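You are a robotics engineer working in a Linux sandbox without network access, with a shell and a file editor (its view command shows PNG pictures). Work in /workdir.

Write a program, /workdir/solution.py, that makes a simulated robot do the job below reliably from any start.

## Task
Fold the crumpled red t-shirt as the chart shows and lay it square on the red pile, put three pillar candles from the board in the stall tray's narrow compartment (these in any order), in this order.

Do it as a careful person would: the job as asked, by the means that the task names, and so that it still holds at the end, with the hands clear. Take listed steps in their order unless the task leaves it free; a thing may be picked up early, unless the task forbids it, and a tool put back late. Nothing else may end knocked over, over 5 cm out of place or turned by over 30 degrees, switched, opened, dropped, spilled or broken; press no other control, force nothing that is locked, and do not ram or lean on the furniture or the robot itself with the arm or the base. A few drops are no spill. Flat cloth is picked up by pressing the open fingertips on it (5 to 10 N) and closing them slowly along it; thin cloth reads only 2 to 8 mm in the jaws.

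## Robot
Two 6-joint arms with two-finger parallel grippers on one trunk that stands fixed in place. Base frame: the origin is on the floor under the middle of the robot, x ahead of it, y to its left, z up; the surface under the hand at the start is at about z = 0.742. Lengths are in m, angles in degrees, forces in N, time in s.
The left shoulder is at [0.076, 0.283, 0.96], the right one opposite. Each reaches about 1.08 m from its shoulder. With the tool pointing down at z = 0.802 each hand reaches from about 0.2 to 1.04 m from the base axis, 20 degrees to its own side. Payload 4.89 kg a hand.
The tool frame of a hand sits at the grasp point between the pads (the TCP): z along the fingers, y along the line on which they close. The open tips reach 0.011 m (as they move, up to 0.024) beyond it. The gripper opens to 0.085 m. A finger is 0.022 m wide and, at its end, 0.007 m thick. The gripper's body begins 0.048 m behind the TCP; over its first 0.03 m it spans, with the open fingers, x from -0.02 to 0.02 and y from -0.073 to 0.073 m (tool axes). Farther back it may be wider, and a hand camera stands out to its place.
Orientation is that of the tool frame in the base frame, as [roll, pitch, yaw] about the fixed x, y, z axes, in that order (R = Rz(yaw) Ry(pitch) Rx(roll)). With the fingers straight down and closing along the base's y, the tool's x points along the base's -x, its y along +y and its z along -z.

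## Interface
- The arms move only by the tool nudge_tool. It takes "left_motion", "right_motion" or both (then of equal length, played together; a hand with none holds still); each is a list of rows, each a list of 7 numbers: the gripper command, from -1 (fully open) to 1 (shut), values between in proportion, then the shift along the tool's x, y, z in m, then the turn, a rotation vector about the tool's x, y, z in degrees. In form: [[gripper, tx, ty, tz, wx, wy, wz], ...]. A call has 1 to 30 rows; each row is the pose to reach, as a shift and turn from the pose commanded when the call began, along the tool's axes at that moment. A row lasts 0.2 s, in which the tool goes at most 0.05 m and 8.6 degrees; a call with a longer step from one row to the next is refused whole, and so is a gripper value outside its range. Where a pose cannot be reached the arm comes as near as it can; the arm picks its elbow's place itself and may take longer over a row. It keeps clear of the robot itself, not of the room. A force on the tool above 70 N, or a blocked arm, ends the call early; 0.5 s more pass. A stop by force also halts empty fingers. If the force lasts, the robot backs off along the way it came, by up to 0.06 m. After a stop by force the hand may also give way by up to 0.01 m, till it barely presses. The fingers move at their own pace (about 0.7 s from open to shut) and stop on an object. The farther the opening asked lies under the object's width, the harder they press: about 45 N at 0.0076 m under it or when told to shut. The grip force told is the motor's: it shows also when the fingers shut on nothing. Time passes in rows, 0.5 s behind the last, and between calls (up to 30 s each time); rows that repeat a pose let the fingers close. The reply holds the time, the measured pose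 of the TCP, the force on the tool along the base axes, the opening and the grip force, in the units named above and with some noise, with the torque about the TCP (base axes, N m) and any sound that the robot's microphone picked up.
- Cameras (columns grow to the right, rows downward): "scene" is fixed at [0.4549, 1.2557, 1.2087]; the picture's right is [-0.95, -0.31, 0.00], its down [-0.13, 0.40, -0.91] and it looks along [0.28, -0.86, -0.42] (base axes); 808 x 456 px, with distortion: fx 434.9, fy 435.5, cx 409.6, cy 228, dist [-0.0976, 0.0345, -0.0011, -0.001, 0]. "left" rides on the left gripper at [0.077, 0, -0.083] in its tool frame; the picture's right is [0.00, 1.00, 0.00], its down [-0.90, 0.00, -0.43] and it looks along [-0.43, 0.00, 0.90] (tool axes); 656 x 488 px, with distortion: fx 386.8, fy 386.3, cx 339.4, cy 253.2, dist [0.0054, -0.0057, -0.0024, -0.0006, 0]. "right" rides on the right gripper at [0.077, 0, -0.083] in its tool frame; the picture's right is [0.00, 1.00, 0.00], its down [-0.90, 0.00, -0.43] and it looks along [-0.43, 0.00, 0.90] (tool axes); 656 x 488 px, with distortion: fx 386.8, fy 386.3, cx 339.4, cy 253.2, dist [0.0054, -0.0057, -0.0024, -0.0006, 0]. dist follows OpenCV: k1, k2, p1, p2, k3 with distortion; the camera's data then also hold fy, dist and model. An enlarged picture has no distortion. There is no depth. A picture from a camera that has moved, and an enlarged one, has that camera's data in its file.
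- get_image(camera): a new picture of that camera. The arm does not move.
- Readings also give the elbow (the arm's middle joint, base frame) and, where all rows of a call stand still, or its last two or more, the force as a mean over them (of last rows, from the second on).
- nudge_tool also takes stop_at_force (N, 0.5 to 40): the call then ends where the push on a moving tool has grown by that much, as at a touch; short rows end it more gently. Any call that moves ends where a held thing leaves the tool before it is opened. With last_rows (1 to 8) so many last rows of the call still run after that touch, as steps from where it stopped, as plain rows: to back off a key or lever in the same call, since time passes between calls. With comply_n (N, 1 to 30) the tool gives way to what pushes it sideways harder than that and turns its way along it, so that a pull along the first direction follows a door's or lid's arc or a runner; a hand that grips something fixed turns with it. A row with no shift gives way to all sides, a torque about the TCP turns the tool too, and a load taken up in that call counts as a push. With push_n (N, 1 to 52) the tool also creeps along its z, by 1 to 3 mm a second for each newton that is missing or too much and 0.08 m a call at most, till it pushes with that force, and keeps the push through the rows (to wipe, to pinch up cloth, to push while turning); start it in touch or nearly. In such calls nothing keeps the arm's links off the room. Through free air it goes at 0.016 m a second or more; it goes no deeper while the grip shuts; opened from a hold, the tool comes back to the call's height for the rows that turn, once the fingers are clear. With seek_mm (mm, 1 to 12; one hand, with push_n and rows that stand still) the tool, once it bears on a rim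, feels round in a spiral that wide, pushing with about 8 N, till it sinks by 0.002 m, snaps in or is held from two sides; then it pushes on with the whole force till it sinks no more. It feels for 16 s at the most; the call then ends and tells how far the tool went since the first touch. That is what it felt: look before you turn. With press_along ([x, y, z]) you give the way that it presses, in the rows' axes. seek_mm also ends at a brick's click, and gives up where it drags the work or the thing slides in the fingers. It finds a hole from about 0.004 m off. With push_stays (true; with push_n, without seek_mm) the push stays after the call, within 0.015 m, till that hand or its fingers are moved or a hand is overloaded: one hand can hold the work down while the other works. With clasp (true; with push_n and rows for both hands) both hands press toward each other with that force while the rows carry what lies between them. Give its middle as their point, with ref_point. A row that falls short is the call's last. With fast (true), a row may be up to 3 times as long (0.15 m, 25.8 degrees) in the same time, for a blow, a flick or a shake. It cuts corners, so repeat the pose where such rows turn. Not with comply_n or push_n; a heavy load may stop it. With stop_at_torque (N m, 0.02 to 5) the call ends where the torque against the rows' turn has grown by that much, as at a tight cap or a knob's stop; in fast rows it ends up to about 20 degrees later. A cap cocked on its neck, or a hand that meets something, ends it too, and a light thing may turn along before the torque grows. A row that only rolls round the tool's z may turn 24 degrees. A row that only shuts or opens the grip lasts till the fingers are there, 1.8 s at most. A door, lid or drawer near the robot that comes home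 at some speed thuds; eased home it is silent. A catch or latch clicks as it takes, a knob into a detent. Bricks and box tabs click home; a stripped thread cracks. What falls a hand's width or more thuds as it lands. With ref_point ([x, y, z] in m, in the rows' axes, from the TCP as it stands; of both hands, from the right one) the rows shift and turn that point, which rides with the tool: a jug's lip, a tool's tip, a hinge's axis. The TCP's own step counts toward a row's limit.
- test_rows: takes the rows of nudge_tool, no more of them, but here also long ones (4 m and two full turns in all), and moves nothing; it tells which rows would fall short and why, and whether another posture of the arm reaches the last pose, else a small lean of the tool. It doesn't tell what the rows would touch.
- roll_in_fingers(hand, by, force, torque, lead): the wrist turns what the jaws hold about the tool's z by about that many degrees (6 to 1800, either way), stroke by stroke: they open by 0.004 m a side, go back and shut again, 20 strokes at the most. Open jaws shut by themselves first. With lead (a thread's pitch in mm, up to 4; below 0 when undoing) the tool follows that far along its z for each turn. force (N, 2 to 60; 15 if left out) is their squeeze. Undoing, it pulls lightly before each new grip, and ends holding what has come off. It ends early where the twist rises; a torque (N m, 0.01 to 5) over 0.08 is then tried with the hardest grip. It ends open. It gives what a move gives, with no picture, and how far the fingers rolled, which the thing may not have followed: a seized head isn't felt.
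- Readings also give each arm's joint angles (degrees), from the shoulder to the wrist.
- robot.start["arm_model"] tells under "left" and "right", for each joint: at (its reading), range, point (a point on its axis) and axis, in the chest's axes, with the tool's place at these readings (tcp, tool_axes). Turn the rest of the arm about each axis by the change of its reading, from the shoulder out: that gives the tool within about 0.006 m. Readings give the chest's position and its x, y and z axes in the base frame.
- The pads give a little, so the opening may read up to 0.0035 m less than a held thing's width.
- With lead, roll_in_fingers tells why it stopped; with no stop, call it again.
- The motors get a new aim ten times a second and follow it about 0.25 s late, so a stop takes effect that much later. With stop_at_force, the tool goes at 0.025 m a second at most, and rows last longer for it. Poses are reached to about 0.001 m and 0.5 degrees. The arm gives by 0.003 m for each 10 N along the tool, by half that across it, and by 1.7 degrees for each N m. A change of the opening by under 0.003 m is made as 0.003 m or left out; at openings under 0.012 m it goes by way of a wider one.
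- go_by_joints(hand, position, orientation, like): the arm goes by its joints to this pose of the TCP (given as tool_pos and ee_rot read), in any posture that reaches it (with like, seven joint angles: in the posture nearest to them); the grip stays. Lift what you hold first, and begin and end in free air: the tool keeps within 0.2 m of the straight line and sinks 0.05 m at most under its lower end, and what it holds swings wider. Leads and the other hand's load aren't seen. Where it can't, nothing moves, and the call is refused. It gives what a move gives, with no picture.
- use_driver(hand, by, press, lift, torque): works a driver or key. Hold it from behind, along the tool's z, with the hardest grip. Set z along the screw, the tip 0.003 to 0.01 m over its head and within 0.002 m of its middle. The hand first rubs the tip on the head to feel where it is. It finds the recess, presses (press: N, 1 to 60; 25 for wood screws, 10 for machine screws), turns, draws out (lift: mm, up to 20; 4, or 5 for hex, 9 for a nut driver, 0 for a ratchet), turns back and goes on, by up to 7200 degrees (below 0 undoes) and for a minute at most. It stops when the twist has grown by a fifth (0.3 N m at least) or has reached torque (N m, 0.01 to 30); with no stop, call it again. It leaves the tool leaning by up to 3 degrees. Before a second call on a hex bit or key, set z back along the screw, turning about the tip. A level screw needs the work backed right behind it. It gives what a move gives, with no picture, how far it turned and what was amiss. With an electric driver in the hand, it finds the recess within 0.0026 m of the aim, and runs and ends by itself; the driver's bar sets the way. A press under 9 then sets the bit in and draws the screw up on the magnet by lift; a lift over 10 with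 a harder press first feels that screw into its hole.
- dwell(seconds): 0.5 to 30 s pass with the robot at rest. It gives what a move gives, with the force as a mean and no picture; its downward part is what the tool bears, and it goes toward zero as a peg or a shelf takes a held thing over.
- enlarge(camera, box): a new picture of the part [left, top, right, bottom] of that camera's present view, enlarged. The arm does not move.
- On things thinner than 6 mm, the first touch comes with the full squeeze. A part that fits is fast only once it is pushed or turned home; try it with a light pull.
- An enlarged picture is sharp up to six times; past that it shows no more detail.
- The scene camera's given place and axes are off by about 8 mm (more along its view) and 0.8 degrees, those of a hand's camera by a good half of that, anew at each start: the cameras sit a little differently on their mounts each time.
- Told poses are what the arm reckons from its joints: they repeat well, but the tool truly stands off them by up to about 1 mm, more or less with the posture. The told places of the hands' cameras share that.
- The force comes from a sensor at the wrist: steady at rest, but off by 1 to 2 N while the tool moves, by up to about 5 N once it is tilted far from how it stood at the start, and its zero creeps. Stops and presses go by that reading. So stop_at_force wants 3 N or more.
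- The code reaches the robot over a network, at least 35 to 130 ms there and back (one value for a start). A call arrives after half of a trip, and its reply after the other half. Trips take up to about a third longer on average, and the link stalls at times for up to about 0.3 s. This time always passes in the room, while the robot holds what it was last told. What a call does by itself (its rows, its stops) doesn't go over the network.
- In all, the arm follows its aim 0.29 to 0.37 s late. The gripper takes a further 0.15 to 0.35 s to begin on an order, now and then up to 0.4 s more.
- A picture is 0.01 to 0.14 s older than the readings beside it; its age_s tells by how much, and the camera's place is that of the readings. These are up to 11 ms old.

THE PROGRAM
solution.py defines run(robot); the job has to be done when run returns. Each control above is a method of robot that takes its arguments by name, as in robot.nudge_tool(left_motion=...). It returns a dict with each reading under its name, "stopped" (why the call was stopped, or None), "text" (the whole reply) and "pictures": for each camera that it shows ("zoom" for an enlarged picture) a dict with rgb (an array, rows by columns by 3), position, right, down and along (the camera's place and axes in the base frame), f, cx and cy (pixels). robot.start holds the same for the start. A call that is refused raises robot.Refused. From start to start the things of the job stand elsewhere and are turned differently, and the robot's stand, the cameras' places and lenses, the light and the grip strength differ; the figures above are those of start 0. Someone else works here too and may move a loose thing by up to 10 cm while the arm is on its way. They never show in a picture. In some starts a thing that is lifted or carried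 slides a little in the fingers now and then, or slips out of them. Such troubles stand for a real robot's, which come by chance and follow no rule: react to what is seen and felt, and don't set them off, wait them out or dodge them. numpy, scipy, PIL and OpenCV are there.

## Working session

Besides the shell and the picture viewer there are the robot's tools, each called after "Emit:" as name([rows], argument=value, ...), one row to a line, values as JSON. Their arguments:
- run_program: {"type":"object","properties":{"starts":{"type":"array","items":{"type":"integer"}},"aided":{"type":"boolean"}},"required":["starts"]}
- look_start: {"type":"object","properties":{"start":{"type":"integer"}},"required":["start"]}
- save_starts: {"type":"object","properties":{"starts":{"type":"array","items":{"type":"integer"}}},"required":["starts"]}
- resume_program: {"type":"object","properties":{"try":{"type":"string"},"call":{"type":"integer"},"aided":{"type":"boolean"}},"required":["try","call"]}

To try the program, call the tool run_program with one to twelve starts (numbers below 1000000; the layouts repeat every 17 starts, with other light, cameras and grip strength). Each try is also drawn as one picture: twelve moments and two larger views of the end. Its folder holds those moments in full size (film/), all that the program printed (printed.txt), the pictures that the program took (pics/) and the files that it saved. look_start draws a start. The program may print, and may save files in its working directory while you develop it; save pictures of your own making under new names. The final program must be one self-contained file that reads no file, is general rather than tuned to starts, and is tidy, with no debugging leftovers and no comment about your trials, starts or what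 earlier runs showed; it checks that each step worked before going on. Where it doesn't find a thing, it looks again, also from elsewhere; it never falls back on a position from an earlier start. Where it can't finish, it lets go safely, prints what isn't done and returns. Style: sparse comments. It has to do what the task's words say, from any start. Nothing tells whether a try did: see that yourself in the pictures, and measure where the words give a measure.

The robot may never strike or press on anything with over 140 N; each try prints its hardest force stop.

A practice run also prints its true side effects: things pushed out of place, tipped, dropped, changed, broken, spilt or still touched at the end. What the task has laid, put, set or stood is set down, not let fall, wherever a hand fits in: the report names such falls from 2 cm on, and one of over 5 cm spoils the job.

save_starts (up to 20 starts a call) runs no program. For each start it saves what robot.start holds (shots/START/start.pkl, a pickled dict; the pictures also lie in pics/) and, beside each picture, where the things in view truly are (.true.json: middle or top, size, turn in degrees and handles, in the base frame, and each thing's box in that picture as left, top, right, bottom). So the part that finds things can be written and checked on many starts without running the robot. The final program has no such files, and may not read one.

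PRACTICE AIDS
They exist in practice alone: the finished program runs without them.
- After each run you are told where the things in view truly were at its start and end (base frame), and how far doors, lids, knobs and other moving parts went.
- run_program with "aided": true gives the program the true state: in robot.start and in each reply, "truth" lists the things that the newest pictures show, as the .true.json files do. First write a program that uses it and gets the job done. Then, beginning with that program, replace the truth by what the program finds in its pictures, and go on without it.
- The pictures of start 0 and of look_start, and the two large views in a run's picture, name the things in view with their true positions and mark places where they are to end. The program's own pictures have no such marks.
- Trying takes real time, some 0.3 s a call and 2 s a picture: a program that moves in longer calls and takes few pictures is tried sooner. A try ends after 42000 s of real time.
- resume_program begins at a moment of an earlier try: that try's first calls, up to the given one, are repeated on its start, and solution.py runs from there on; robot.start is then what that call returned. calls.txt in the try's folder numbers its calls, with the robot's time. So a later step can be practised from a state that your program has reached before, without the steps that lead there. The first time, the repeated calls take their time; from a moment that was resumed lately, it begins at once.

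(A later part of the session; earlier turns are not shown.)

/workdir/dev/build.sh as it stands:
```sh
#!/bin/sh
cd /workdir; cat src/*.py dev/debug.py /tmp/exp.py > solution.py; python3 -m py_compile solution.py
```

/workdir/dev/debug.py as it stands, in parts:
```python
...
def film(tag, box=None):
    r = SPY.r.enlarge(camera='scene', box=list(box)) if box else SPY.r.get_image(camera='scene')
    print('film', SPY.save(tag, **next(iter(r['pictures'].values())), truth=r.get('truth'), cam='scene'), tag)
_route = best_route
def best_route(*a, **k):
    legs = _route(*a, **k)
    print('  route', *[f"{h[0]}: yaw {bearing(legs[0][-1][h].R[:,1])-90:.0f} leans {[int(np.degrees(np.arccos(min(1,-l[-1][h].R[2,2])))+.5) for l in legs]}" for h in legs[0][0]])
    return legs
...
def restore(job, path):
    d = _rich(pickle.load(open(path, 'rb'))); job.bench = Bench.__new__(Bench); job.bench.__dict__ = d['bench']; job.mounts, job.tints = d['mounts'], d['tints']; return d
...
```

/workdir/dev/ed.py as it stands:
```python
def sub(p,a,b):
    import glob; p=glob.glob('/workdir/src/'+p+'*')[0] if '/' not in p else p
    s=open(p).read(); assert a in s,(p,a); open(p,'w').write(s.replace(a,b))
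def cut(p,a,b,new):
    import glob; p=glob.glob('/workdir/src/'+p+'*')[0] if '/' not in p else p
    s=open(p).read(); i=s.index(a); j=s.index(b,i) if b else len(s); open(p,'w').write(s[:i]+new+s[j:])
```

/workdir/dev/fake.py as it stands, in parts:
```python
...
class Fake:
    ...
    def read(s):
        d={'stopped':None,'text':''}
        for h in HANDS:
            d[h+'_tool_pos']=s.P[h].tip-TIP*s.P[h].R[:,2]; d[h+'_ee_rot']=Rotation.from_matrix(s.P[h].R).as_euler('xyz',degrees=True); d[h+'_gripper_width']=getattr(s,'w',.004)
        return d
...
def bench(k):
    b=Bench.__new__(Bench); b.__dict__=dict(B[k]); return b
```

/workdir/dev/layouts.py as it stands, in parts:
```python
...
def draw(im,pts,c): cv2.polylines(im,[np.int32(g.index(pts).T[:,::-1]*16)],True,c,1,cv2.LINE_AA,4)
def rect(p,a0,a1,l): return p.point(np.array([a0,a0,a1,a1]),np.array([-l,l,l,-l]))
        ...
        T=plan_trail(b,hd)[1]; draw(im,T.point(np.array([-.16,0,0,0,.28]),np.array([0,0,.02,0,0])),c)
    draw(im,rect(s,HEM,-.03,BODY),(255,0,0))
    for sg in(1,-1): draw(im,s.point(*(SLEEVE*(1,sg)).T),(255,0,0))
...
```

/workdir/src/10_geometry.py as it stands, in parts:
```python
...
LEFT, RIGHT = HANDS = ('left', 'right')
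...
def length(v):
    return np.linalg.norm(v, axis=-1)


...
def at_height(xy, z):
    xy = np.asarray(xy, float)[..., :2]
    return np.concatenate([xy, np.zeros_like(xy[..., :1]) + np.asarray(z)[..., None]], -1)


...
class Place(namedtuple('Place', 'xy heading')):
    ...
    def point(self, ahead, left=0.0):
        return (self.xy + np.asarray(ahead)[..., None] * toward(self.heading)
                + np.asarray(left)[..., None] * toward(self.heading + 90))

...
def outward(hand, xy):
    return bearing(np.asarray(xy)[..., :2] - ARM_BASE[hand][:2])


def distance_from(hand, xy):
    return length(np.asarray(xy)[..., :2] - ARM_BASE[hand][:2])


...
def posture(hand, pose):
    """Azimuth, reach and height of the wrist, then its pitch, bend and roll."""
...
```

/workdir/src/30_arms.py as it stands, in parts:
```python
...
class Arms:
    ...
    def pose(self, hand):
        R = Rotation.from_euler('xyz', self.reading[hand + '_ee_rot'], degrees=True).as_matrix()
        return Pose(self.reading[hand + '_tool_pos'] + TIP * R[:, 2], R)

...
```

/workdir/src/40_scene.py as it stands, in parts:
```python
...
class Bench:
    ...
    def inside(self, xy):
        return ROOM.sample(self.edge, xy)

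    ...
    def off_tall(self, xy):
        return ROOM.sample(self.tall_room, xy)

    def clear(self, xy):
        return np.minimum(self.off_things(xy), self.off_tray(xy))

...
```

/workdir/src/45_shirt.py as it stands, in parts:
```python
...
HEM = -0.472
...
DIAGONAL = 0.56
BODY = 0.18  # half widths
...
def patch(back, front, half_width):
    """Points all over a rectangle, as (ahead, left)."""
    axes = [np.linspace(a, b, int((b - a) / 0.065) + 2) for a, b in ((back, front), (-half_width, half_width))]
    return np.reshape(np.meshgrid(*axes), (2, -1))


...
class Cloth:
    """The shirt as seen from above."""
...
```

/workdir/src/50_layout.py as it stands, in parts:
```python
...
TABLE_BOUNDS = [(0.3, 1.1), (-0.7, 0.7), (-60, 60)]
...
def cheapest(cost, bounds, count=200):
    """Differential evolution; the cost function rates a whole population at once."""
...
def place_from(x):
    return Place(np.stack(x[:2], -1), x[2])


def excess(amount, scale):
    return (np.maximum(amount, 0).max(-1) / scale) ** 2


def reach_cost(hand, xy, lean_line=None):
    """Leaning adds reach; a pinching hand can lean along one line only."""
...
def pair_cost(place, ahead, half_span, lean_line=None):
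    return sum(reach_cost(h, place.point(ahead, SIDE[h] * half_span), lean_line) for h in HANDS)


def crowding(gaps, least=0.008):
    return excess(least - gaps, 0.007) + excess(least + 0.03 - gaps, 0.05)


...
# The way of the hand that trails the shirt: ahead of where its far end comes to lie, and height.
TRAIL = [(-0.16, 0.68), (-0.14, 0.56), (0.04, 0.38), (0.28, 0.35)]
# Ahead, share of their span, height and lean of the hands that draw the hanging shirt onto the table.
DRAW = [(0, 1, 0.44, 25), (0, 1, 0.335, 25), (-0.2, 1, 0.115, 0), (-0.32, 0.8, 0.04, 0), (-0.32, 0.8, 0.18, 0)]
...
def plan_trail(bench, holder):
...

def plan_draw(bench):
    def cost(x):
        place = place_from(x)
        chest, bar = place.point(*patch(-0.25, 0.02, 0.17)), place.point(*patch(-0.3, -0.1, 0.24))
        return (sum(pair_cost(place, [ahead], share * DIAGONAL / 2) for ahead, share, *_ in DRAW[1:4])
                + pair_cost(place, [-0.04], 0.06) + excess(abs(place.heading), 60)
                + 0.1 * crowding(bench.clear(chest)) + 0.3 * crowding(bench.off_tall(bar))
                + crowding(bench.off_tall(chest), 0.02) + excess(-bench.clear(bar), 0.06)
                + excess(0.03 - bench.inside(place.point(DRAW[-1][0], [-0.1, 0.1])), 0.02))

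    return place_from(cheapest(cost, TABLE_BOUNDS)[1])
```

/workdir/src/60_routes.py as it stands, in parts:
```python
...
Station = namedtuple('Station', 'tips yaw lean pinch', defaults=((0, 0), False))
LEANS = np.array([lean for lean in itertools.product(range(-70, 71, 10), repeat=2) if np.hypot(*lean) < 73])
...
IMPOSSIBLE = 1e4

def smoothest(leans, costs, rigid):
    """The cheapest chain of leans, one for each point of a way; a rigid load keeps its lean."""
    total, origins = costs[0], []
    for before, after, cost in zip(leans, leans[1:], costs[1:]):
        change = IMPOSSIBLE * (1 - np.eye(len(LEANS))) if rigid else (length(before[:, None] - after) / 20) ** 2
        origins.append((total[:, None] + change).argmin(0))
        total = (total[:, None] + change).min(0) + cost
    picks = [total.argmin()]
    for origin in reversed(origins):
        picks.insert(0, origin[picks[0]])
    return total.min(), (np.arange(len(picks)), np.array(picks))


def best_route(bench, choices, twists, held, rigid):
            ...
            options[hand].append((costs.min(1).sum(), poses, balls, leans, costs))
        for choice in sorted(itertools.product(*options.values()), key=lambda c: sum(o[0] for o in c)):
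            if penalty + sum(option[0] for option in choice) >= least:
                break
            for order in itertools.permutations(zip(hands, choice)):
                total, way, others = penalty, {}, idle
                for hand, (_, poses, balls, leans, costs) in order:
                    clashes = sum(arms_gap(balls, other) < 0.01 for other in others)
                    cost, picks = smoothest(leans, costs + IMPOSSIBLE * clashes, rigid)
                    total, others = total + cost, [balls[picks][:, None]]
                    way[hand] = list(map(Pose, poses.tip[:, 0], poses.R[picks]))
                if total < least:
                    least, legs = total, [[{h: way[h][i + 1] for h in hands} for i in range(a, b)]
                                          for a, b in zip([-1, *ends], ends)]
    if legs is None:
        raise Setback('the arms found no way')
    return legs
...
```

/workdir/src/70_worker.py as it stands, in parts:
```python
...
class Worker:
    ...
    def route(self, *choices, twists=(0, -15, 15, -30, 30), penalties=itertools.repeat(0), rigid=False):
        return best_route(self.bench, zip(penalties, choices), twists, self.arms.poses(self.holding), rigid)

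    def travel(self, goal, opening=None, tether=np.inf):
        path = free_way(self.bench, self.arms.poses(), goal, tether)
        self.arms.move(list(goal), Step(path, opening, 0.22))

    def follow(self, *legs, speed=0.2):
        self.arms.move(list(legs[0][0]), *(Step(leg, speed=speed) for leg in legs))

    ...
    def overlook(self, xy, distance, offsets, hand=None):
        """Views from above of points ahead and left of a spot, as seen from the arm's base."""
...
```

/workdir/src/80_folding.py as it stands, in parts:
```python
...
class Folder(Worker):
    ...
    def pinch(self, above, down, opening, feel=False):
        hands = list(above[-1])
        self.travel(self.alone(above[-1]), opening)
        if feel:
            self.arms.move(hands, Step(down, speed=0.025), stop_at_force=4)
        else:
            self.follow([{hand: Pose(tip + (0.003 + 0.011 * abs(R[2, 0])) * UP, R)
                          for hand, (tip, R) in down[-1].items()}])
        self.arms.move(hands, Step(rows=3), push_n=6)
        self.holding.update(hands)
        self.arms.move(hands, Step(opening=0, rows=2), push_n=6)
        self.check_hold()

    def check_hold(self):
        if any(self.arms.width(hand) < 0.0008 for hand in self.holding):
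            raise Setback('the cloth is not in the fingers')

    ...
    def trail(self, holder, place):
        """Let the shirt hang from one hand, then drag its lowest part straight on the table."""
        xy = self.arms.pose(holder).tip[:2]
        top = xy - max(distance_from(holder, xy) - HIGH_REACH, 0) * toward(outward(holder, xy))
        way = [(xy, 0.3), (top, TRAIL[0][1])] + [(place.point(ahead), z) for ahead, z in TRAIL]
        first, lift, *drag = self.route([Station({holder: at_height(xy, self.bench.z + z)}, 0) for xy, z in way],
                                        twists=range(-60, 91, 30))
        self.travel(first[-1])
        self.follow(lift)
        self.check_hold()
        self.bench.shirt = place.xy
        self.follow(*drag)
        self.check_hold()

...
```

Emit:
run_program(starts=[0,3,5,8], aided=true)

```text
start 0: the program ran to its end; ended at 115 s after 41 calls; force stops 0; side effects: none; picture: runs/041_start0/film.png
truly, at the start (base frame, m): red t-shirt middle [0.846, -0.015, 0.769], its own corners (two of the hem, then the upper outer ends) [[0.81, -0.088, 0.747], [0.754, 0.076, 0.748], [0.88, 0.046, 0.747], [0.856, -0.037, 0.747]], the middle of its top edge [0.882, 0.048, 0.748], 19% lying open; pillar candle middle [0.541, 0.056, 0.789], turned -43.0 degrees; stall tray's narrow compartment top [0.689, 0.737, 0.748], turned -102.0 degrees; pillar candle middle [0.59, 0.109, 0.789], turned -43.0 degrees; pillar candle middle [0.639, 0.161, 0.789], turned -43.0 degrees; board middle [0.583, 0.101, 0.747], turned -43.0 degrees; plastic tray middle [0.825, -0.025, 0.76], turned -98.0 degrees
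truly, at the end (base frame, m): red t-shirt middle [0.65, 0.376, 0.751], its own corners (two of the hem, then the upper outer ends) [[0.73, 0.301, 0.75], [0.468, 0.18, 0.758], [0.79, 0.202, 0.743], [0.606, 0.624, 0.772]], the middle of its top edge [0.79, 0.474, 0.744], 53% lying open; pillar candle middle [0.541, 0.056, 0.789], turned -43.0 degrees; stall tray's narrow compartment top [0.689, 0.737, 0.748], turned -102.0 degrees; pillar candle middle [0.59, 0.109, 0.789], turned -43.0 degrees; pillar candle middle [0.639, 0.161, 0.789], turned -43.0 degrees

start 3: the program ran to its end; ended at 89 s after 40 calls; force stops 0; side effects: none; picture: runs/041_start3/film.png
truly, at the start (base frame, m): red t-shirt middle [0.814, -0.25, 0.769], its own corners (two of the hem, then the upper outer ends) [[0.799, -0.33, 0.747], [0.701, -0.188, 0.747], [0.83, -0.183, 0.747], [0.83, -0.269, 0.747]], the middle of its top edge [0.832, -0.18, 0.748], 19% lying open; pillar candle middle [0.458, -0.192, 0.788], turned 88.0 degrees; stall tray's narrow compartment top [0.419, 0.458, 0.748], turned -89.0 degrees; pillar candle middle [0.53, -0.194, 0.788], turned 88.0 degrees; pillar candle middle [0.386, -0.19, 0.788], turned 88.0 degrees; board middle [0.468, -0.192, 0.746], turned 88.0 degrees; plastic tray middle [0.796, -0.266, 0.76], turned -82.0 degrees; folded red t-shirt middle [0.594, 0.46, 0.779], turned -89.0 degrees
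truly, at the end (base frame, m): red t-shirt middle [0.587, 0.13, 0.751], its own corners (two of the hem, then the upper outer ends) [[0.755, -0.007, 0.743], [0.462, -0.14, 0.744], [0.668, 0.112, 0.743], [0.677, 0.337, 0.756]], the middle of its top edge [0.513, 0.314, 0.748], 53% lying open; pillar candle middle [0.458, -0.192, 0.788], turned 88.0 degrees; stall tray's narrow compartment top [0.419, 0.458, 0.748], turned -89.0 degrees; pillar candle middle [0.53, -0.194, 0.788], turned 88.0 degrees; pillar candle middle [0.386, -0.19, 0.788], turned 88.0 degrees

start 5: the program ran to its end; ended at 59 s after 26 calls; force stops 0; side effects: shop tee is still touched; picture: runs/041_start5/film.png
truly, at the start (base frame, m): red t-shirt middle [0.721, -0.372, 0.762], its own corners (two of the hem, then the upper outer ends) [[0.654, -0.418, 0.741], [0.685, -0.248, 0.741], [0.78, -0.336, 0.741], [0.719, -0.396, 0.741]], the middle of its top edge [0.783, -0.335, 0.741], 19% lying open; pillar candle middle [0.501, -0.076, 0.782], turned 95.0 degrees; stall tray's narrow compartment top [0.994, 0.524, 0.742], turned -141.0 degrees; pillar candle middle [0.573, -0.07, 0.782], turned 95.0 degrees; pillar candle middle [0.429, -0.083, 0.782], turned 95.0 degrees; plastic tray middle [0.697, -0.371, 0.754], turned -127.0 degrees; board middle [0.511, -0.076, 0.74], turned 95.0 degrees
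truly, at the end (base frame, m): red t-shirt middle [0.667, -0.202, 1.127], its own corners (two of the hem, then the upper outer ends) [[0.718, -0.189, 1.131], [0.702, -0.223, 1.435], [0.712, -0.145, 1.054], [0.612, -0.179, 0.897]], the middle of its top edge [0.729, -0.184, 0.965], 10% lying open; pillar candle middle [0.501, -0.076, 0.782], turned 95.0 degrees; stall tray's narrow compartment top [0.994, 0.524, 0.742], turned -141.0 degrees; pillar candle middle [0.573, -0.07, 0.782], turned 95.0 degrees; pillar candle middle [0.429, -0.083, 0.782], turned 95.0 degrees

start 8: the program ran to its end; ended at 144 s after 51 calls; force stops 0; side effects: none; picture: runs/041_start8/film.png
truly, at the start (base frame, m): red t-shirt middle [0.823, 0.08, 0.76], its own corners (two of the hem, then the upper outer ends) [[0.794, 0.004, 0.739], [0.724, 0.162, 0.739], [0.852, 0.143, 0.738], [0.835, 0.058, 0.738]], the middle of its top edge [0.854, 0.145, 0.739], 19% lying open; pillar candle middle [0.576, 0.126, 0.78], turned -56.0 degrees; stall tray's narrow compartment top [0.473, 0.814, 0.739], turned -98.0 degrees; pillar candle middle [0.456, 0.046, 0.78], turned -56.0 degrees; pillar candle middle [0.516, 0.086, 0.78], turned -56.0 degrees; board middle [0.508, 0.08, 0.738], turned -56.0 degrees; plastic tray middle [0.803, 0.068, 0.751], turned -93.0 degrees; folded red t-shirt middle [0.647, 0.79, 0.77], turned -97.0 degrees; stall tray middle [0.616, 0.795, 0.744], turned -98.0 degrees; folded red t-shirt middle [0.653, 0.787, 0.75], turned -98.0 degrees
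truly, at the end (base frame, m): red t-shirt middle [0.655, 0.438, 0.738], its own corners (two of the hem, then the upper outer ends) [[0.387, 0.348, 0.735], [0.445, 0.657, 0.739], [0.788, 0.61, 0.734], [0.7, 0.18, 0.764]], the middle of its top edge [0.856, 0.388, 0.735], 89% lying open; pillar candle middle [0.576, 0.126, 0.78], turned -56.0 degrees; stall tray's narrow compartment top [0.473, 0.814, 0.739], turned -98.0 degrees; pillar candle middle [0.456, 0.046, 0.78], turned -56.0 degrees; pillar candle middle [0.516, 0.086, 0.78], turned -56.0 degrees
```

```bash
cd /workdir && ASP=1 python3 dev/sheet.py 041 5 380 ortho; for d in runs/041*; do echo $d; grep -E "collar|^flat|Setback|Error|draw\]" $d/log.txt | cut -c1-250; done
```

```text
runs/041_start0
  collar 30.6 None
  collar 23.1 None
  [main/unfurl/draw] t=102.1 real=478 l: p=[0.9367, 0.5755, 1.2038] F=[-1.5, -3.6, -0.2] w=0.0033 r: p=[0.7575, 0.0491, 1.2038] F=[3.6, 4.3, -1.5] w=0.0036 stopped in row 14 (left hand): the force on the tool changed by as much as was asked; the comm
  collar 2.0 Collar(place=Place(xy=array([0.799, 0.477]), heading=np.float64(23.331770315510823)), grips={'left': array([0.686, 0.578]), 'right': array([0.796, 0.325])})
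    raise Setback('the arms found no way')
<run_path>.Setback: the arms found no way
runs/041_start3
  collar 31.5 None
  collar 32.8 None
  [main/unfurl/draw] t=77.5 real=359 l: p=[0.7851, 0.3633, 1.2051] F=[-1.0, -3.2, 0.3] w=0.0051 r: p=[0.795, -0.1569, 1.2052] F=[-1.4, 2.9, -0.3] w=0.004 stopped in row 10 (left hand): the force on the tool changed by as much as was asked; the comman
  collar 32.7 None
runs/041_start5
  collar 31.7 None
    raise Setback('a pose was out of reach')
<run_path>.Setback: a pose was out of reach
runs/041_start8
  collar 29.9 None
  collar 32.0 None
  [main/unfurl/draw] t=93.5 real=374 l: p=[0.89, 0.5556, 1.1969] F=[-1.4, -3.1, -0.6] w=0.0034 r: p=[0.5727, 0.0722, 1.197] F=[2.1, 2.6, -0.2] w=0.0027 stopped in row 13 (right hand): the force on the tool changed by as much as was asked; the command
  collar 2.3 Collar(place=Place(xy=array([0.585, 0.241]), heading=np.float64(-79.28885954866222)), grips={'left': array([0.705, 0.331]), 'right': array([0.438, 0.271])})
  collar 2.8 Collar(place=Place(xy=array([0.864, 0.389]), heading=np.float64(-15.01216005530273)), grips={'left': array([0.832, 0.533]), 'right': array([0.777, 0.271])})
flat Place(xy=array([0.871, 0.384]), heading=np.float64(-13.029141428695416)) [ 0.004  0.003  0.003  0.004  0.004  0.001 -0.002 -0.002 -0.002 -0.005 -0.008 -0.008 -0.008 -0.007 -0.007 -0.006 -0.007 -0.008  0.004  0.003  0.003  0.004  0.004  0.003 -0.
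```

View /tmp/a.png

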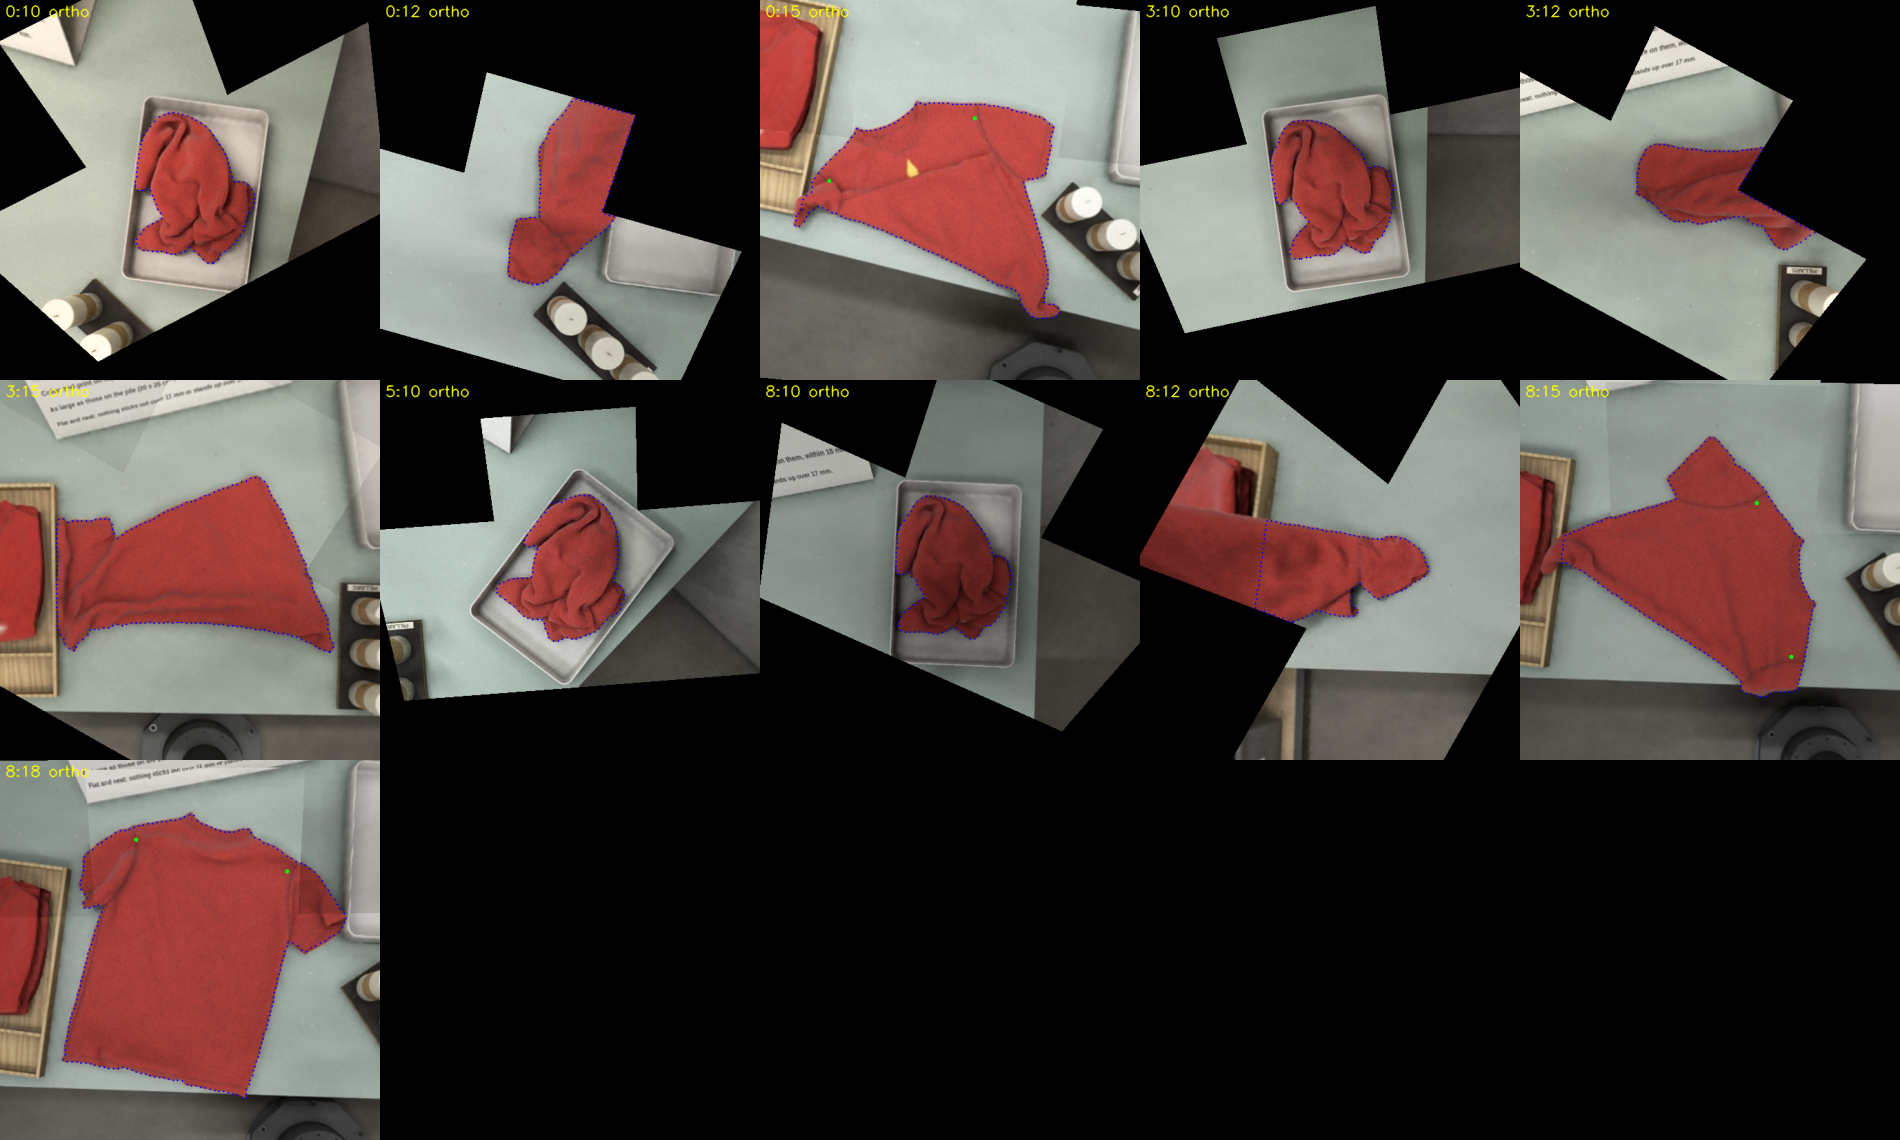

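```bash
cd /workdir && grep -B4 CRASH runs/041_start5/log.txt | cut -c1-420; tail -3 runs/041_start5/calls.txt | cut -c1-600; grep -E "route" runs/041_start[038]/log.txt; grep -A3 "^flat" runs/041_start8/log.txt; grep "^pic 11" runs/041_start3/log.txt;  grep -E "take_corner/pinch\]" runs/041_start3/log.txt | cut -c1-150
```

```text
  route r: yaw -180 leans [40, 54, 58, 41, 22, 40]
  [unfurl/trail/travel] t=55.1 real=125 r: p=[0.6761, -0.2736, 1.053] F=[-0.8, 0.9, -0.1] w=0.004
  [unfurl/trail/follow] t=58.0 real=147 r: p=[0.6676, -0.2762, 1.4311] F=[-1.3, 2.1, -0.1] w=0.004
  [unfurl/trail/follow] t=59.1 real=158 r: p=[0.6749, -0.2362, 1.431] F=[-1.1, 1.6, -0.5] w=0.004 right hand out of reach, approached as far as the arm can: row 2 (row 2: joint 6 at its end (1 is at the shoulder); short by 0.036 m and 6.0 degrees)
CRASH Traceback (most recent call last):
24 55.1 s nudge_tool
25 58.0 s nudge_tool
26 59.1 s nudge_tool
runs/041_start0/log.txt:  route r: yaw -97 leans [0, 0]
runs/041_start0/log.txt:  route r: yaw -179 leans [14, 50, 64, 50, 36, 45]
runs/041_start0/log.txt:  route l: yaw -49 leans [0, 0]
runs/041_start0/log.txt:  route l: yaw -17 leans [22, 30, 30, 0, 0, 0] r: yaw -196 leans [32, 30, 30, 0, 0, 0]
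runs/041_start0/log.txt:  route l: yaw -19 leans [30, 30, 0, 0, 0] r: yaw -199 leans [30, 30, 0, 0, 0]
runs/041_start0/log.txt:    above, down, *lift, lower, lay, clear, up = self.route([
runs/041_start0/log.txt:  File "solution.py", line 939, in route
runs/041_start0/log.txt:    return best_route(self.bench, zip(penalties, choices), twists, self.arms.poses(self.holding), rigid)
runs/041_start0/log.txt:  File "solution.py", line 1191, in best_route
runs/041_start0/log.txt:    legs = _route(*a, **k)
runs/041_start0/log.txt:  File "solution.py", line 869, in best_route
runs/041_start3/log.txt:  route r: yaw -89 leans [0, 0]
runs/041_start3/log.txt:  route r: yaw 1 leans [14, 28, 57, 42, 14, 14]
runs/041_start3/log.txt:  route l: yaw -63 leans [0, 0]
runs/041_start3/log.txt:  route l: yaw -14 leans [10, 20, 20, 0, 0, 0] r: yaw 1 leans [20, 20, 20, 0, 0, 0]
runs/041_start3/log.txt:  route l: yaw 1 leans [20, 20, 0, 0, 0] r: yaw 1 leans [20, 20, 0, 0, 0]
runs/041_start8/log.txt:  route l: yaw -90 leans [0, 0]
runs/041_start8/log.txt:  route l: yaw 0 leans [10, 30, 10, 10, 10, 10]
runs/041_start8/log.txt:  route r: yaw -106 leans [20, 20]
runs/041_start8/log.txt:  route l: yaw -33 leans [20, 20, 20, 0, 0, 0] r: yaw -48 leans [10, 14, 22, 0, 0, 0]
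runs/041_start8/log.txt:  route l: yaw -33 leans [20, 20, 0, 0, 0] r: yaw -33 leans [20, 20, 0, 0, 0]
runs/041_start8/log.txt:  route l: yaw 13 leans [0, 0, 0, 0, 0, 30, 30, 30, 20] r: yaw 13 leans [0, 0, 14, 32, 14, 32, 32, 32, 22]
flat Place(xy=array([0.871, 0.384]), heading=np.float64(-13.029141428695416)) [ 0.004  0.003  0.003  0.004  0.004  0.001 -0.002 -0.002 -0.002 -0.005 -0.008 -0.008 -0.008 -0.007 -0.007 -0.006 -0.007 -0.008  0.004  0.003  0.003  0.004  0.004  0.003 -0.001 -0.008 -0.008 -0.011
 -0.012 -0.01  -0.007 -0.005 -0.005 -0.005 -0.004 -0.003 -0.008 -0.006 -0.004 -0.004 -0.003 -0.002 -0.001 -0.003 -0.004 -0.004  0.    -0.001 -0.002 -0.005 -0.007 -0.005 -0.006 -0.021 -0.021 -0.02
 -0.021 -0.022 -0.024 -0.026 -0.028 -0.    -0.    -0.    -0.    -0.006 -0.005 -0.004 -0.008 -0.006] None
pic 11 left main/unfurl/take_far_end/overlook {'own_corners': [[0.645, -0.176, 0.808], [0.654, -0.205, 1.094], [0.61, -0.15, 0.743], [0.721, -0.03, 0.743]], 'neck': [0.667, 0.049, 0.746], 'top_z': 1.11}
  [unfurl/take_corner/pinch] t=42.5 real=53 r: p=[0.7005, -0.2044, 0.7717] F=[-1.0, 0.0, 2.2] w=0.0405 stopped in row 13 (right hand): the force on th
  [unfurl/take_corner/pinch] t=43.8 real=65 r: p=[0.7009, -0.2044, 0.7712] F=[-1.06, -0.17, 4.11] w=0.0405
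  [unfurl/take_corner/pinch] t=45.7 real=84 r: p=[0.7011, -0.2046, 0.7726] F=[0.87, 0.13, 7.1] w=0.004
  [take_far_end/take_corner/pinch] t=67.4 real=275 l: p=[0.7101, 0.0839, 0.7674] F=[-0.6, 0.2, 2.2] w=0.0405 stopped in row 13 (left hand): the force 
  [take_far_end/take_corner/pinch] t=68.8 real=286 l: p=[0.7103, 0.0838, 0.7669] F=[-0.98, 0.88, 4.79] w=0.0405
  [take_far_end/take_corner/pinch] t=71.3 real=306 l: p=[0.7106, 0.0832, 0.7688] F=[-0.03, -0.45, 6.18] w=0.0051
```

```bash
cd /workdir && cat runs/041_start3/calls.txt | tail -24 | tr '\n' ';'; python3 dev/sheet.py 041_start3 1 900 11
```

```text
17 24.6 s nudge_tool;18 34.6 s nudge_tool;19 34.7 s get_image;20 38.9 s nudge_tool;21 42.5 s nudge_tool;22 43.8 s nudge_tool;23 45.7 s nudge_tool;24 48.9 s nudge_tool;25 51.8 s nudge_tool;26 58.5 s nudge_tool;27 61.8 s nudge_tool;28 61.8 s get_image;29 63.9 s nudge_tool;30 67.4 s nudge_tool;31 68.8 s nudge_tool;32 71.3 s nudge_tool;33 74.9 s nudge_tool;34 77.5 s nudge_tool;35 82.2 s nudge_tool;36 84.5 s nudge_tool;37 87.5 s nudge_tool;38 87.6 s get_image;39 89.1 s nudge_tool;40 89.2 s get_image;
```

View /tmp/a.png

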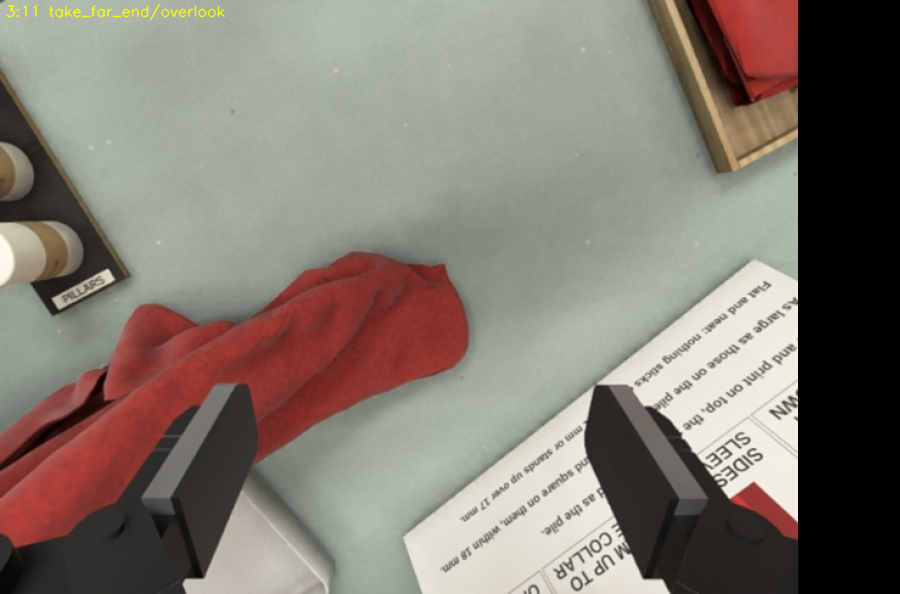

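```bash
cd /workdir && python3 - <<'EOF'
exec(open('dev/ed.py').read())
cut('60','def smoothest','def best_route','''def smoothest(leans, rolls, costs, rigid):
    """The cheapest chain of leans, one for each point of a way; a rigid load keeps its lean."""
    total, origins = costs[0], []
    for i in range(1, len(costs)):
        change = (length(leans[i - 1][:, None] - leans[i]) / 20) ** 2
        if rigid:
            change = IMPOSSIBLE * (1 - np.eye(len(LEANS)))
        steps = total[:, None] + change + IMPOSSIBLE * (abs(rolls[i - 1][:, None] - rolls[i]) > 90)
        origins.append(steps.argmin(0))
        total = steps.min(0) + costs[i]
    picks = [total.argmin()]
    for origin in reversed(origins):
        picks.insert(0, origin[picks[0]])
    return total.min(), (np.arange(len(picks)), np.array(picks))


''')
sub('60',"cost, picks = smoothest(leans, costs + IMPOSSIBLE * clashes, rigid)","cost, picks = smoothest(leans, posture(hand, poses)[..., 5], costs + IMPOSSIBLE * clashes, rigid)")
sub('50',"TRAIL = [(-0.16, 0.68), (-0.14, 0.56), (0.04, 0.38), (0.28, 0.35)]","TRAIL = [(-0.18, 0.68), (-0.18, 0.59), (0.28, 0.35)]")
sub('80',"first, lift, *drag = self.route","first, lift, over, *drag = self.route")
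sub('80',"""        self.follow(lift)
        self.check_hold()
        self.bench.shirt = place.xy
        self.follow(*drag)""","""        self.check_hold()
        self.follow(lift, over)
        self.bench.shirt = place.xy
        self.follow(*drag, speed=0.12)""")
cut('50','def plan_draw',None,'''def plan_draw(bench):
    def cost(x):
        place = place_from(x)
        chest, bar = place.point(*patch(-0.25, 0.04, 0.13)), place.point(*patch(-0.3, -0.12, 0.22))
        shoulder = place.point([-0.06])
        return (sum(pair_cost(place, [ahead], share * DIAGONAL / 2) for ahead, share, *_ in DRAW[1:4])
                + sum(reach_cost(h, shoulder, outward(h, shoulder)) for h in HANDS) + excess(abs(place.heading), 60)
                + 0.1 * crowding(bench.clear(chest)) + 0.3 * crowding(bench.off_tall(bar), 0.03)
                + crowding(bench.off_tall(chest), 0.03) + excess(0.02 - bench.clear(bar), 0.04)
                + excess(0.04 - bench.inside(place.point(-0.25, [-0.2, 0.2])), 0.02))

    return place_from(cheapest(cost, TABLE_BOUNDS)[1])
''')
sub('dev/layouts.py',"    draw(im,rect(s,HEM,-.03,BODY)","    D=plan_draw(b); draw(im,D.point(np.array([-.32,-.32,-.12,.04,.04,-.12]),np.array([-.22,.22,.22,.13,-.13,-.22])),(255,255,255)); print('shoulder',[distance_from(h,D.point(-.06)).round(3) for h in HANDS])\n    draw(im,rect(s,HEM,-.03,BODY)")
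EOF
python3 dev/layouts.py 0 8 14 2 5 9 15 3 12 1
cat > /tmp/exp.py <<'EOF'
def main(robot):
    f=Folder(robot); restore(f,f'/workdir/runs/041_start{SPY.k}/state.pkl'); f.holding={RIGHT}; f.arms.opening[RIGHT]=0
    place=plan_trail(f.bench,RIGHT)[1]
    way=[(f.arms.pose(RIGHT).tip[:2],.68)]+[(place.point(ahead), z) for ahead, z in TRAIL]
    first,over,*drag=f.route([Station({RIGHT: at_height(xy, f.bench.z + z)}, 0) for xy, z in way],twists=range(-60, 91, 30))
    f.travel(first[-1]); f.follow(over); f.bench.shirt=place.xy; f.follow(*drag,speed=.12); film('end')
    Cloth(f.overlook(place.xy, 0.42, [(-0.03, 0)], LEFT), f.bench)
EOF
dev/build.sh
```

```text
shoulder [np.float64(0.757), np.float64(1.002)]
0 21s cost 32.2 22.4 21.4 [0.97 0.32] -9 -1 [0.01 0.04] [0. 0.] True True
shoulder [np.float64(0.566), np.float64(0.988)]
8 21s cost 20.3 17.9 17.5 [0.87 0.39] -9 -1 [0.05 0.08] [0. 0.] True True
shoulder [np.float64(0.951), np.float64(0.896)]
14 18s cost 17.5 11.2 5.1 [ 1.07 -0.12] 0 -1 [0.05 0.02] [0.   0.01] True False
shoulder [np.float64(0.934), np.float64(0.796)]
2 11s cost 6.2 4.4 3.8 [ 1.02 -0.2 ] -7 -1 [0.02 0.01] [0. 0.] True False
shoulder [np.float64(0.892), np.float64(0.938)]
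5 11s cost 7.5 5.8 5.4 [ 0.93 -0.1 ] -46 -1 [0.04 0.04] [0. 0.] True False
shoulder [np.float64(0.977), np.float64(0.808)]
9 9s cost 3.7 2.0 1.8 [ 0.98 -0.25] -12 -1 [0.01 0.01] [0. 0.] False False
shoulder [np.float64(0.919), np.float64(0.793)]
15 9s cost 4.9 2.3 1.7 [ 1.02 -0.2 ] -11 -1 [0. 0.] [0. 0.] False False
shoulder [np.float64(0.709), np.float64(0.807)]
3 4s cost 2.2 1.7 1.5 [0.87 0.09] 7 -1 [0.   0.02] [0.01 0.  ] False False
shoulder [np.float64(0.727), np.float64(0.802)]
12 4s cost 1.5 1.2 1.0 [ 0.83 -0.03] -5 1 [0.   0.01] [0. 0.] False False
shoulder [np.float64(0.782), np.float64(0.859)]
1 11s cost 3.1 3.1 3.1 [0.88 0.04] 1 1 [0. 0.] [0. 0.] False False
```

View /tmp/a.png

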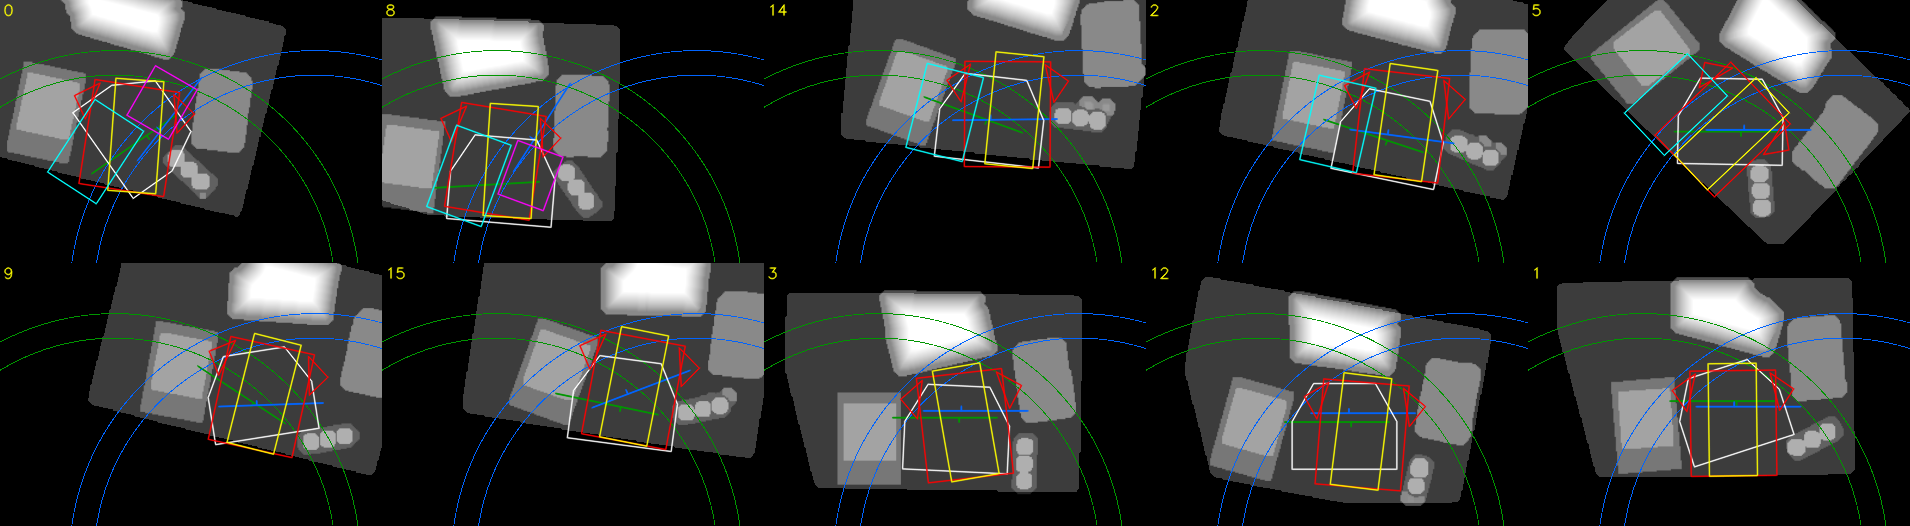

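Emit:
resume_program(try="041_start3", call=25, aided=true)

```text
start 3: the program ran to its end; ended at 67 s after 6 calls; force stops 0; side effects: shop tee is still touched; picture: runs/042_start3/film.png
truly, at the start (base frame, m): red t-shirt middle [0.814, -0.25, 0.769], its own corners (two of the hem, then the upper outer ends) [[0.799, -0.33, 0.747], [0.701, -0.188, 0.747], [0.83, -0.183, 0.747], [0.83, -0.269, 0.747]], the middle of its top edge [0.832, -0.18, 0.748], 19% lying open; pillar candle middle [0.458, -0.192, 0.788], turned 88.0 degrees; stall tray's narrow compartment top [0.419, 0.458, 0.748], turned -89.0 degrees; pillar candle middle [0.53, -0.194, 0.788], turned 88.0 degrees; pillar candle middle [0.386, -0.19, 0.788], turned 88.0 degrees; board middle [0.468, -0.192, 0.746], turned 88.0 degrees; plastic tray middle [0.796, -0.266, 0.76], turned -82.0 degrees; folded red t-shirt middle [0.594, 0.46, 0.779], turned -89.0 degrees
truly, at the end (base frame, m): red t-shirt middle [0.669, -0.076, 0.843], its own corners (two of the hem, then the upper outer ends) [[0.621, -0.137, 0.809], [0.62, -0.178, 1.09], [0.579, -0.123, 0.743], [0.681, 0.058, 0.743]], the middle of its top edge [0.638, 0.082, 0.748], 23% lying open; pillar candle middle [0.458, -0.192, 0.788], turned 88.0 degrees; stall tray's narrow compartment top [0.419, 0.458, 0.748], turned -89.0 degrees; pillar candle middle [0.53, -0.194, 0.788], turned 88.0 degrees; pillar candle middle [0.386, -0.19, 0.788], turned 88.0 degrees; folding chart middle [0.972, 0.158, 0.875], turned -77.0 degrees; board middle [0.468, -0.192, 0.746], turned 88.0 degrees; plastic tray middle [0.796, -0.266, 0.76], turned -82.0 degrees
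```

Emit:
resume_program(try="041_start5", call=25, aided=true)

```text
start 5: the program ran to its end; ended at 81 s after 7 calls; force stops 0; side effects: shop tee is still touched; picture: runs/043_start5/film.png
truly, at the start (base frame, m): red t-shirt middle [0.721, -0.372, 0.762], its own corners (two of the hem, then the upper outer ends) [[0.654, -0.418, 0.741], [0.685, -0.248, 0.741], [0.78, -0.336, 0.741], [0.719, -0.396, 0.741]], the middle of its top edge [0.783, -0.335, 0.741], 19% lying open; pillar candle middle [0.501, -0.076, 0.782], turned 95.0 degrees; stall tray's narrow compartment top [0.994, 0.524, 0.742], turned -141.0 degrees; pillar candle middle [0.573, -0.07, 0.782], turned 95.0 degrees; pillar candle middle [0.429, -0.083, 0.782], turned 95.0 degrees; plastic tray middle [0.697, -0.371, 0.754], turned -127.0 degrees; board middle [0.511, -0.076, 0.74], turned 95.0 degrees
truly, at the end (base frame, m): red t-shirt middle [0.731, -0.171, 0.837], its own corners (two of the hem, then the upper outer ends) [[0.736, -0.299, 0.801], [0.77, -0.286, 1.103], [0.746, -0.215, 0.737], [0.765, 0.044, 0.742]], the middle of its top edge [0.727, -0.105, 0.737], 23% lying open; pillar candle middle [0.501, -0.076, 0.782], turned 95.0 degrees; stall tray's narrow compartment top [0.994, 0.524, 0.742], turned -141.0 degrees; pillar candle middle [0.573, -0.07, 0.782], turned 95.0 degrees; pillar candle middle [0.429, -0.083, 0.782], turned 95.0 degrees; plastic tray middle [0.697, -0.371, 0.754], turned -127.0 degrees; board middle [0.511, -0.076, 0.74], turned 95.0 degrees
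```

```bash
cd /workdir && cat runs/04[23]*/log.txt | cut -c1-220;  ASP=.75 python3 dev/sheet.py '04[23]' 3 500; cp /tmp/a.png /tmp/b.png
```

```text
  route r: yaw 4 leans [28, 64, 50, 22]
  [main/travel] t=53.1 real=10 r: p=[0.6924, -0.2129, 1.444] F=[-1.1, 0.1, -1.1] w=0.004
  [main/follow] t=57.4 real=40 r: p=[0.6228, 0.2787, 1.4332] F=[-2.0, 0.9, -2.1] w=0.004
  [main/follow] t=63.3 real=81 r: p=[0.6317, -0.1722, 1.115] F=[-1.0, 0.0, -0.1] w=0.004
film 1 end
  [main/overlook/travel] t=66.5 real=106 l: p=[0.6604, 0.0999, 1.0636] F=[0.4, 0.7, -0.7] w=0.0851
pic 2 left main/overlook {'own_corners': [[0.621, -0.137, 0.809], [0.62, -0.178, 1.089], [0.579, -0.123, 0.743], [0.681, 0.058, 0.743]], 'neck': [0.638, 0.082, 0.748], 'top_z': 1.108}
  collar 42.9 None
  route r: yaw -206 leans [41, 61, 51, 22]
  [main/travel] t=65.2 real=52 r: p=[0.6654, -0.2713, 1.4344] F=[-0.5, 1.8, -0.4] w=0.0035
  [main/travel] t=68.1 real=74 r: p=[0.6637, -0.27, 1.4353] F=[-0.7, 1.4, -1.1] w=0.0035
  [main/follow] t=71.4 real=99 r: p=[0.741, 0.1632, 1.4284] F=[0.0, 1.9, -1.2] w=0.0035
  [main/follow] t=77.3 real=142 r: p=[0.7472, -0.2859, 1.1094] F=[0.6, 1.6, -0.3] w=0.0035
film 1 end
  [main/overlook/travel] t=81.0 real=170 l: p=[0.7308, 0.012, 1.062] F=[0.0, -0.6, 0.3] w=0.0853
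pic 2 left main/overlook {'own_corners': [[0.737, -0.298, 0.801], [0.77, -0.286, 1.103], [0.746, -0.215, 0.737], [0.765, 0.044, 0.742]], 'neck': [0.727, -0.105, 0.737], 'top_z': 1.105}
  collar 2.7 Collar(place=Place(xy=array([ 0.788, -0.115]), heading=np.float64(-0.7062313452314299)), grips={'left': array([0.752, 0.029]), 'right': array([ 0.71 , -0.239])})
```

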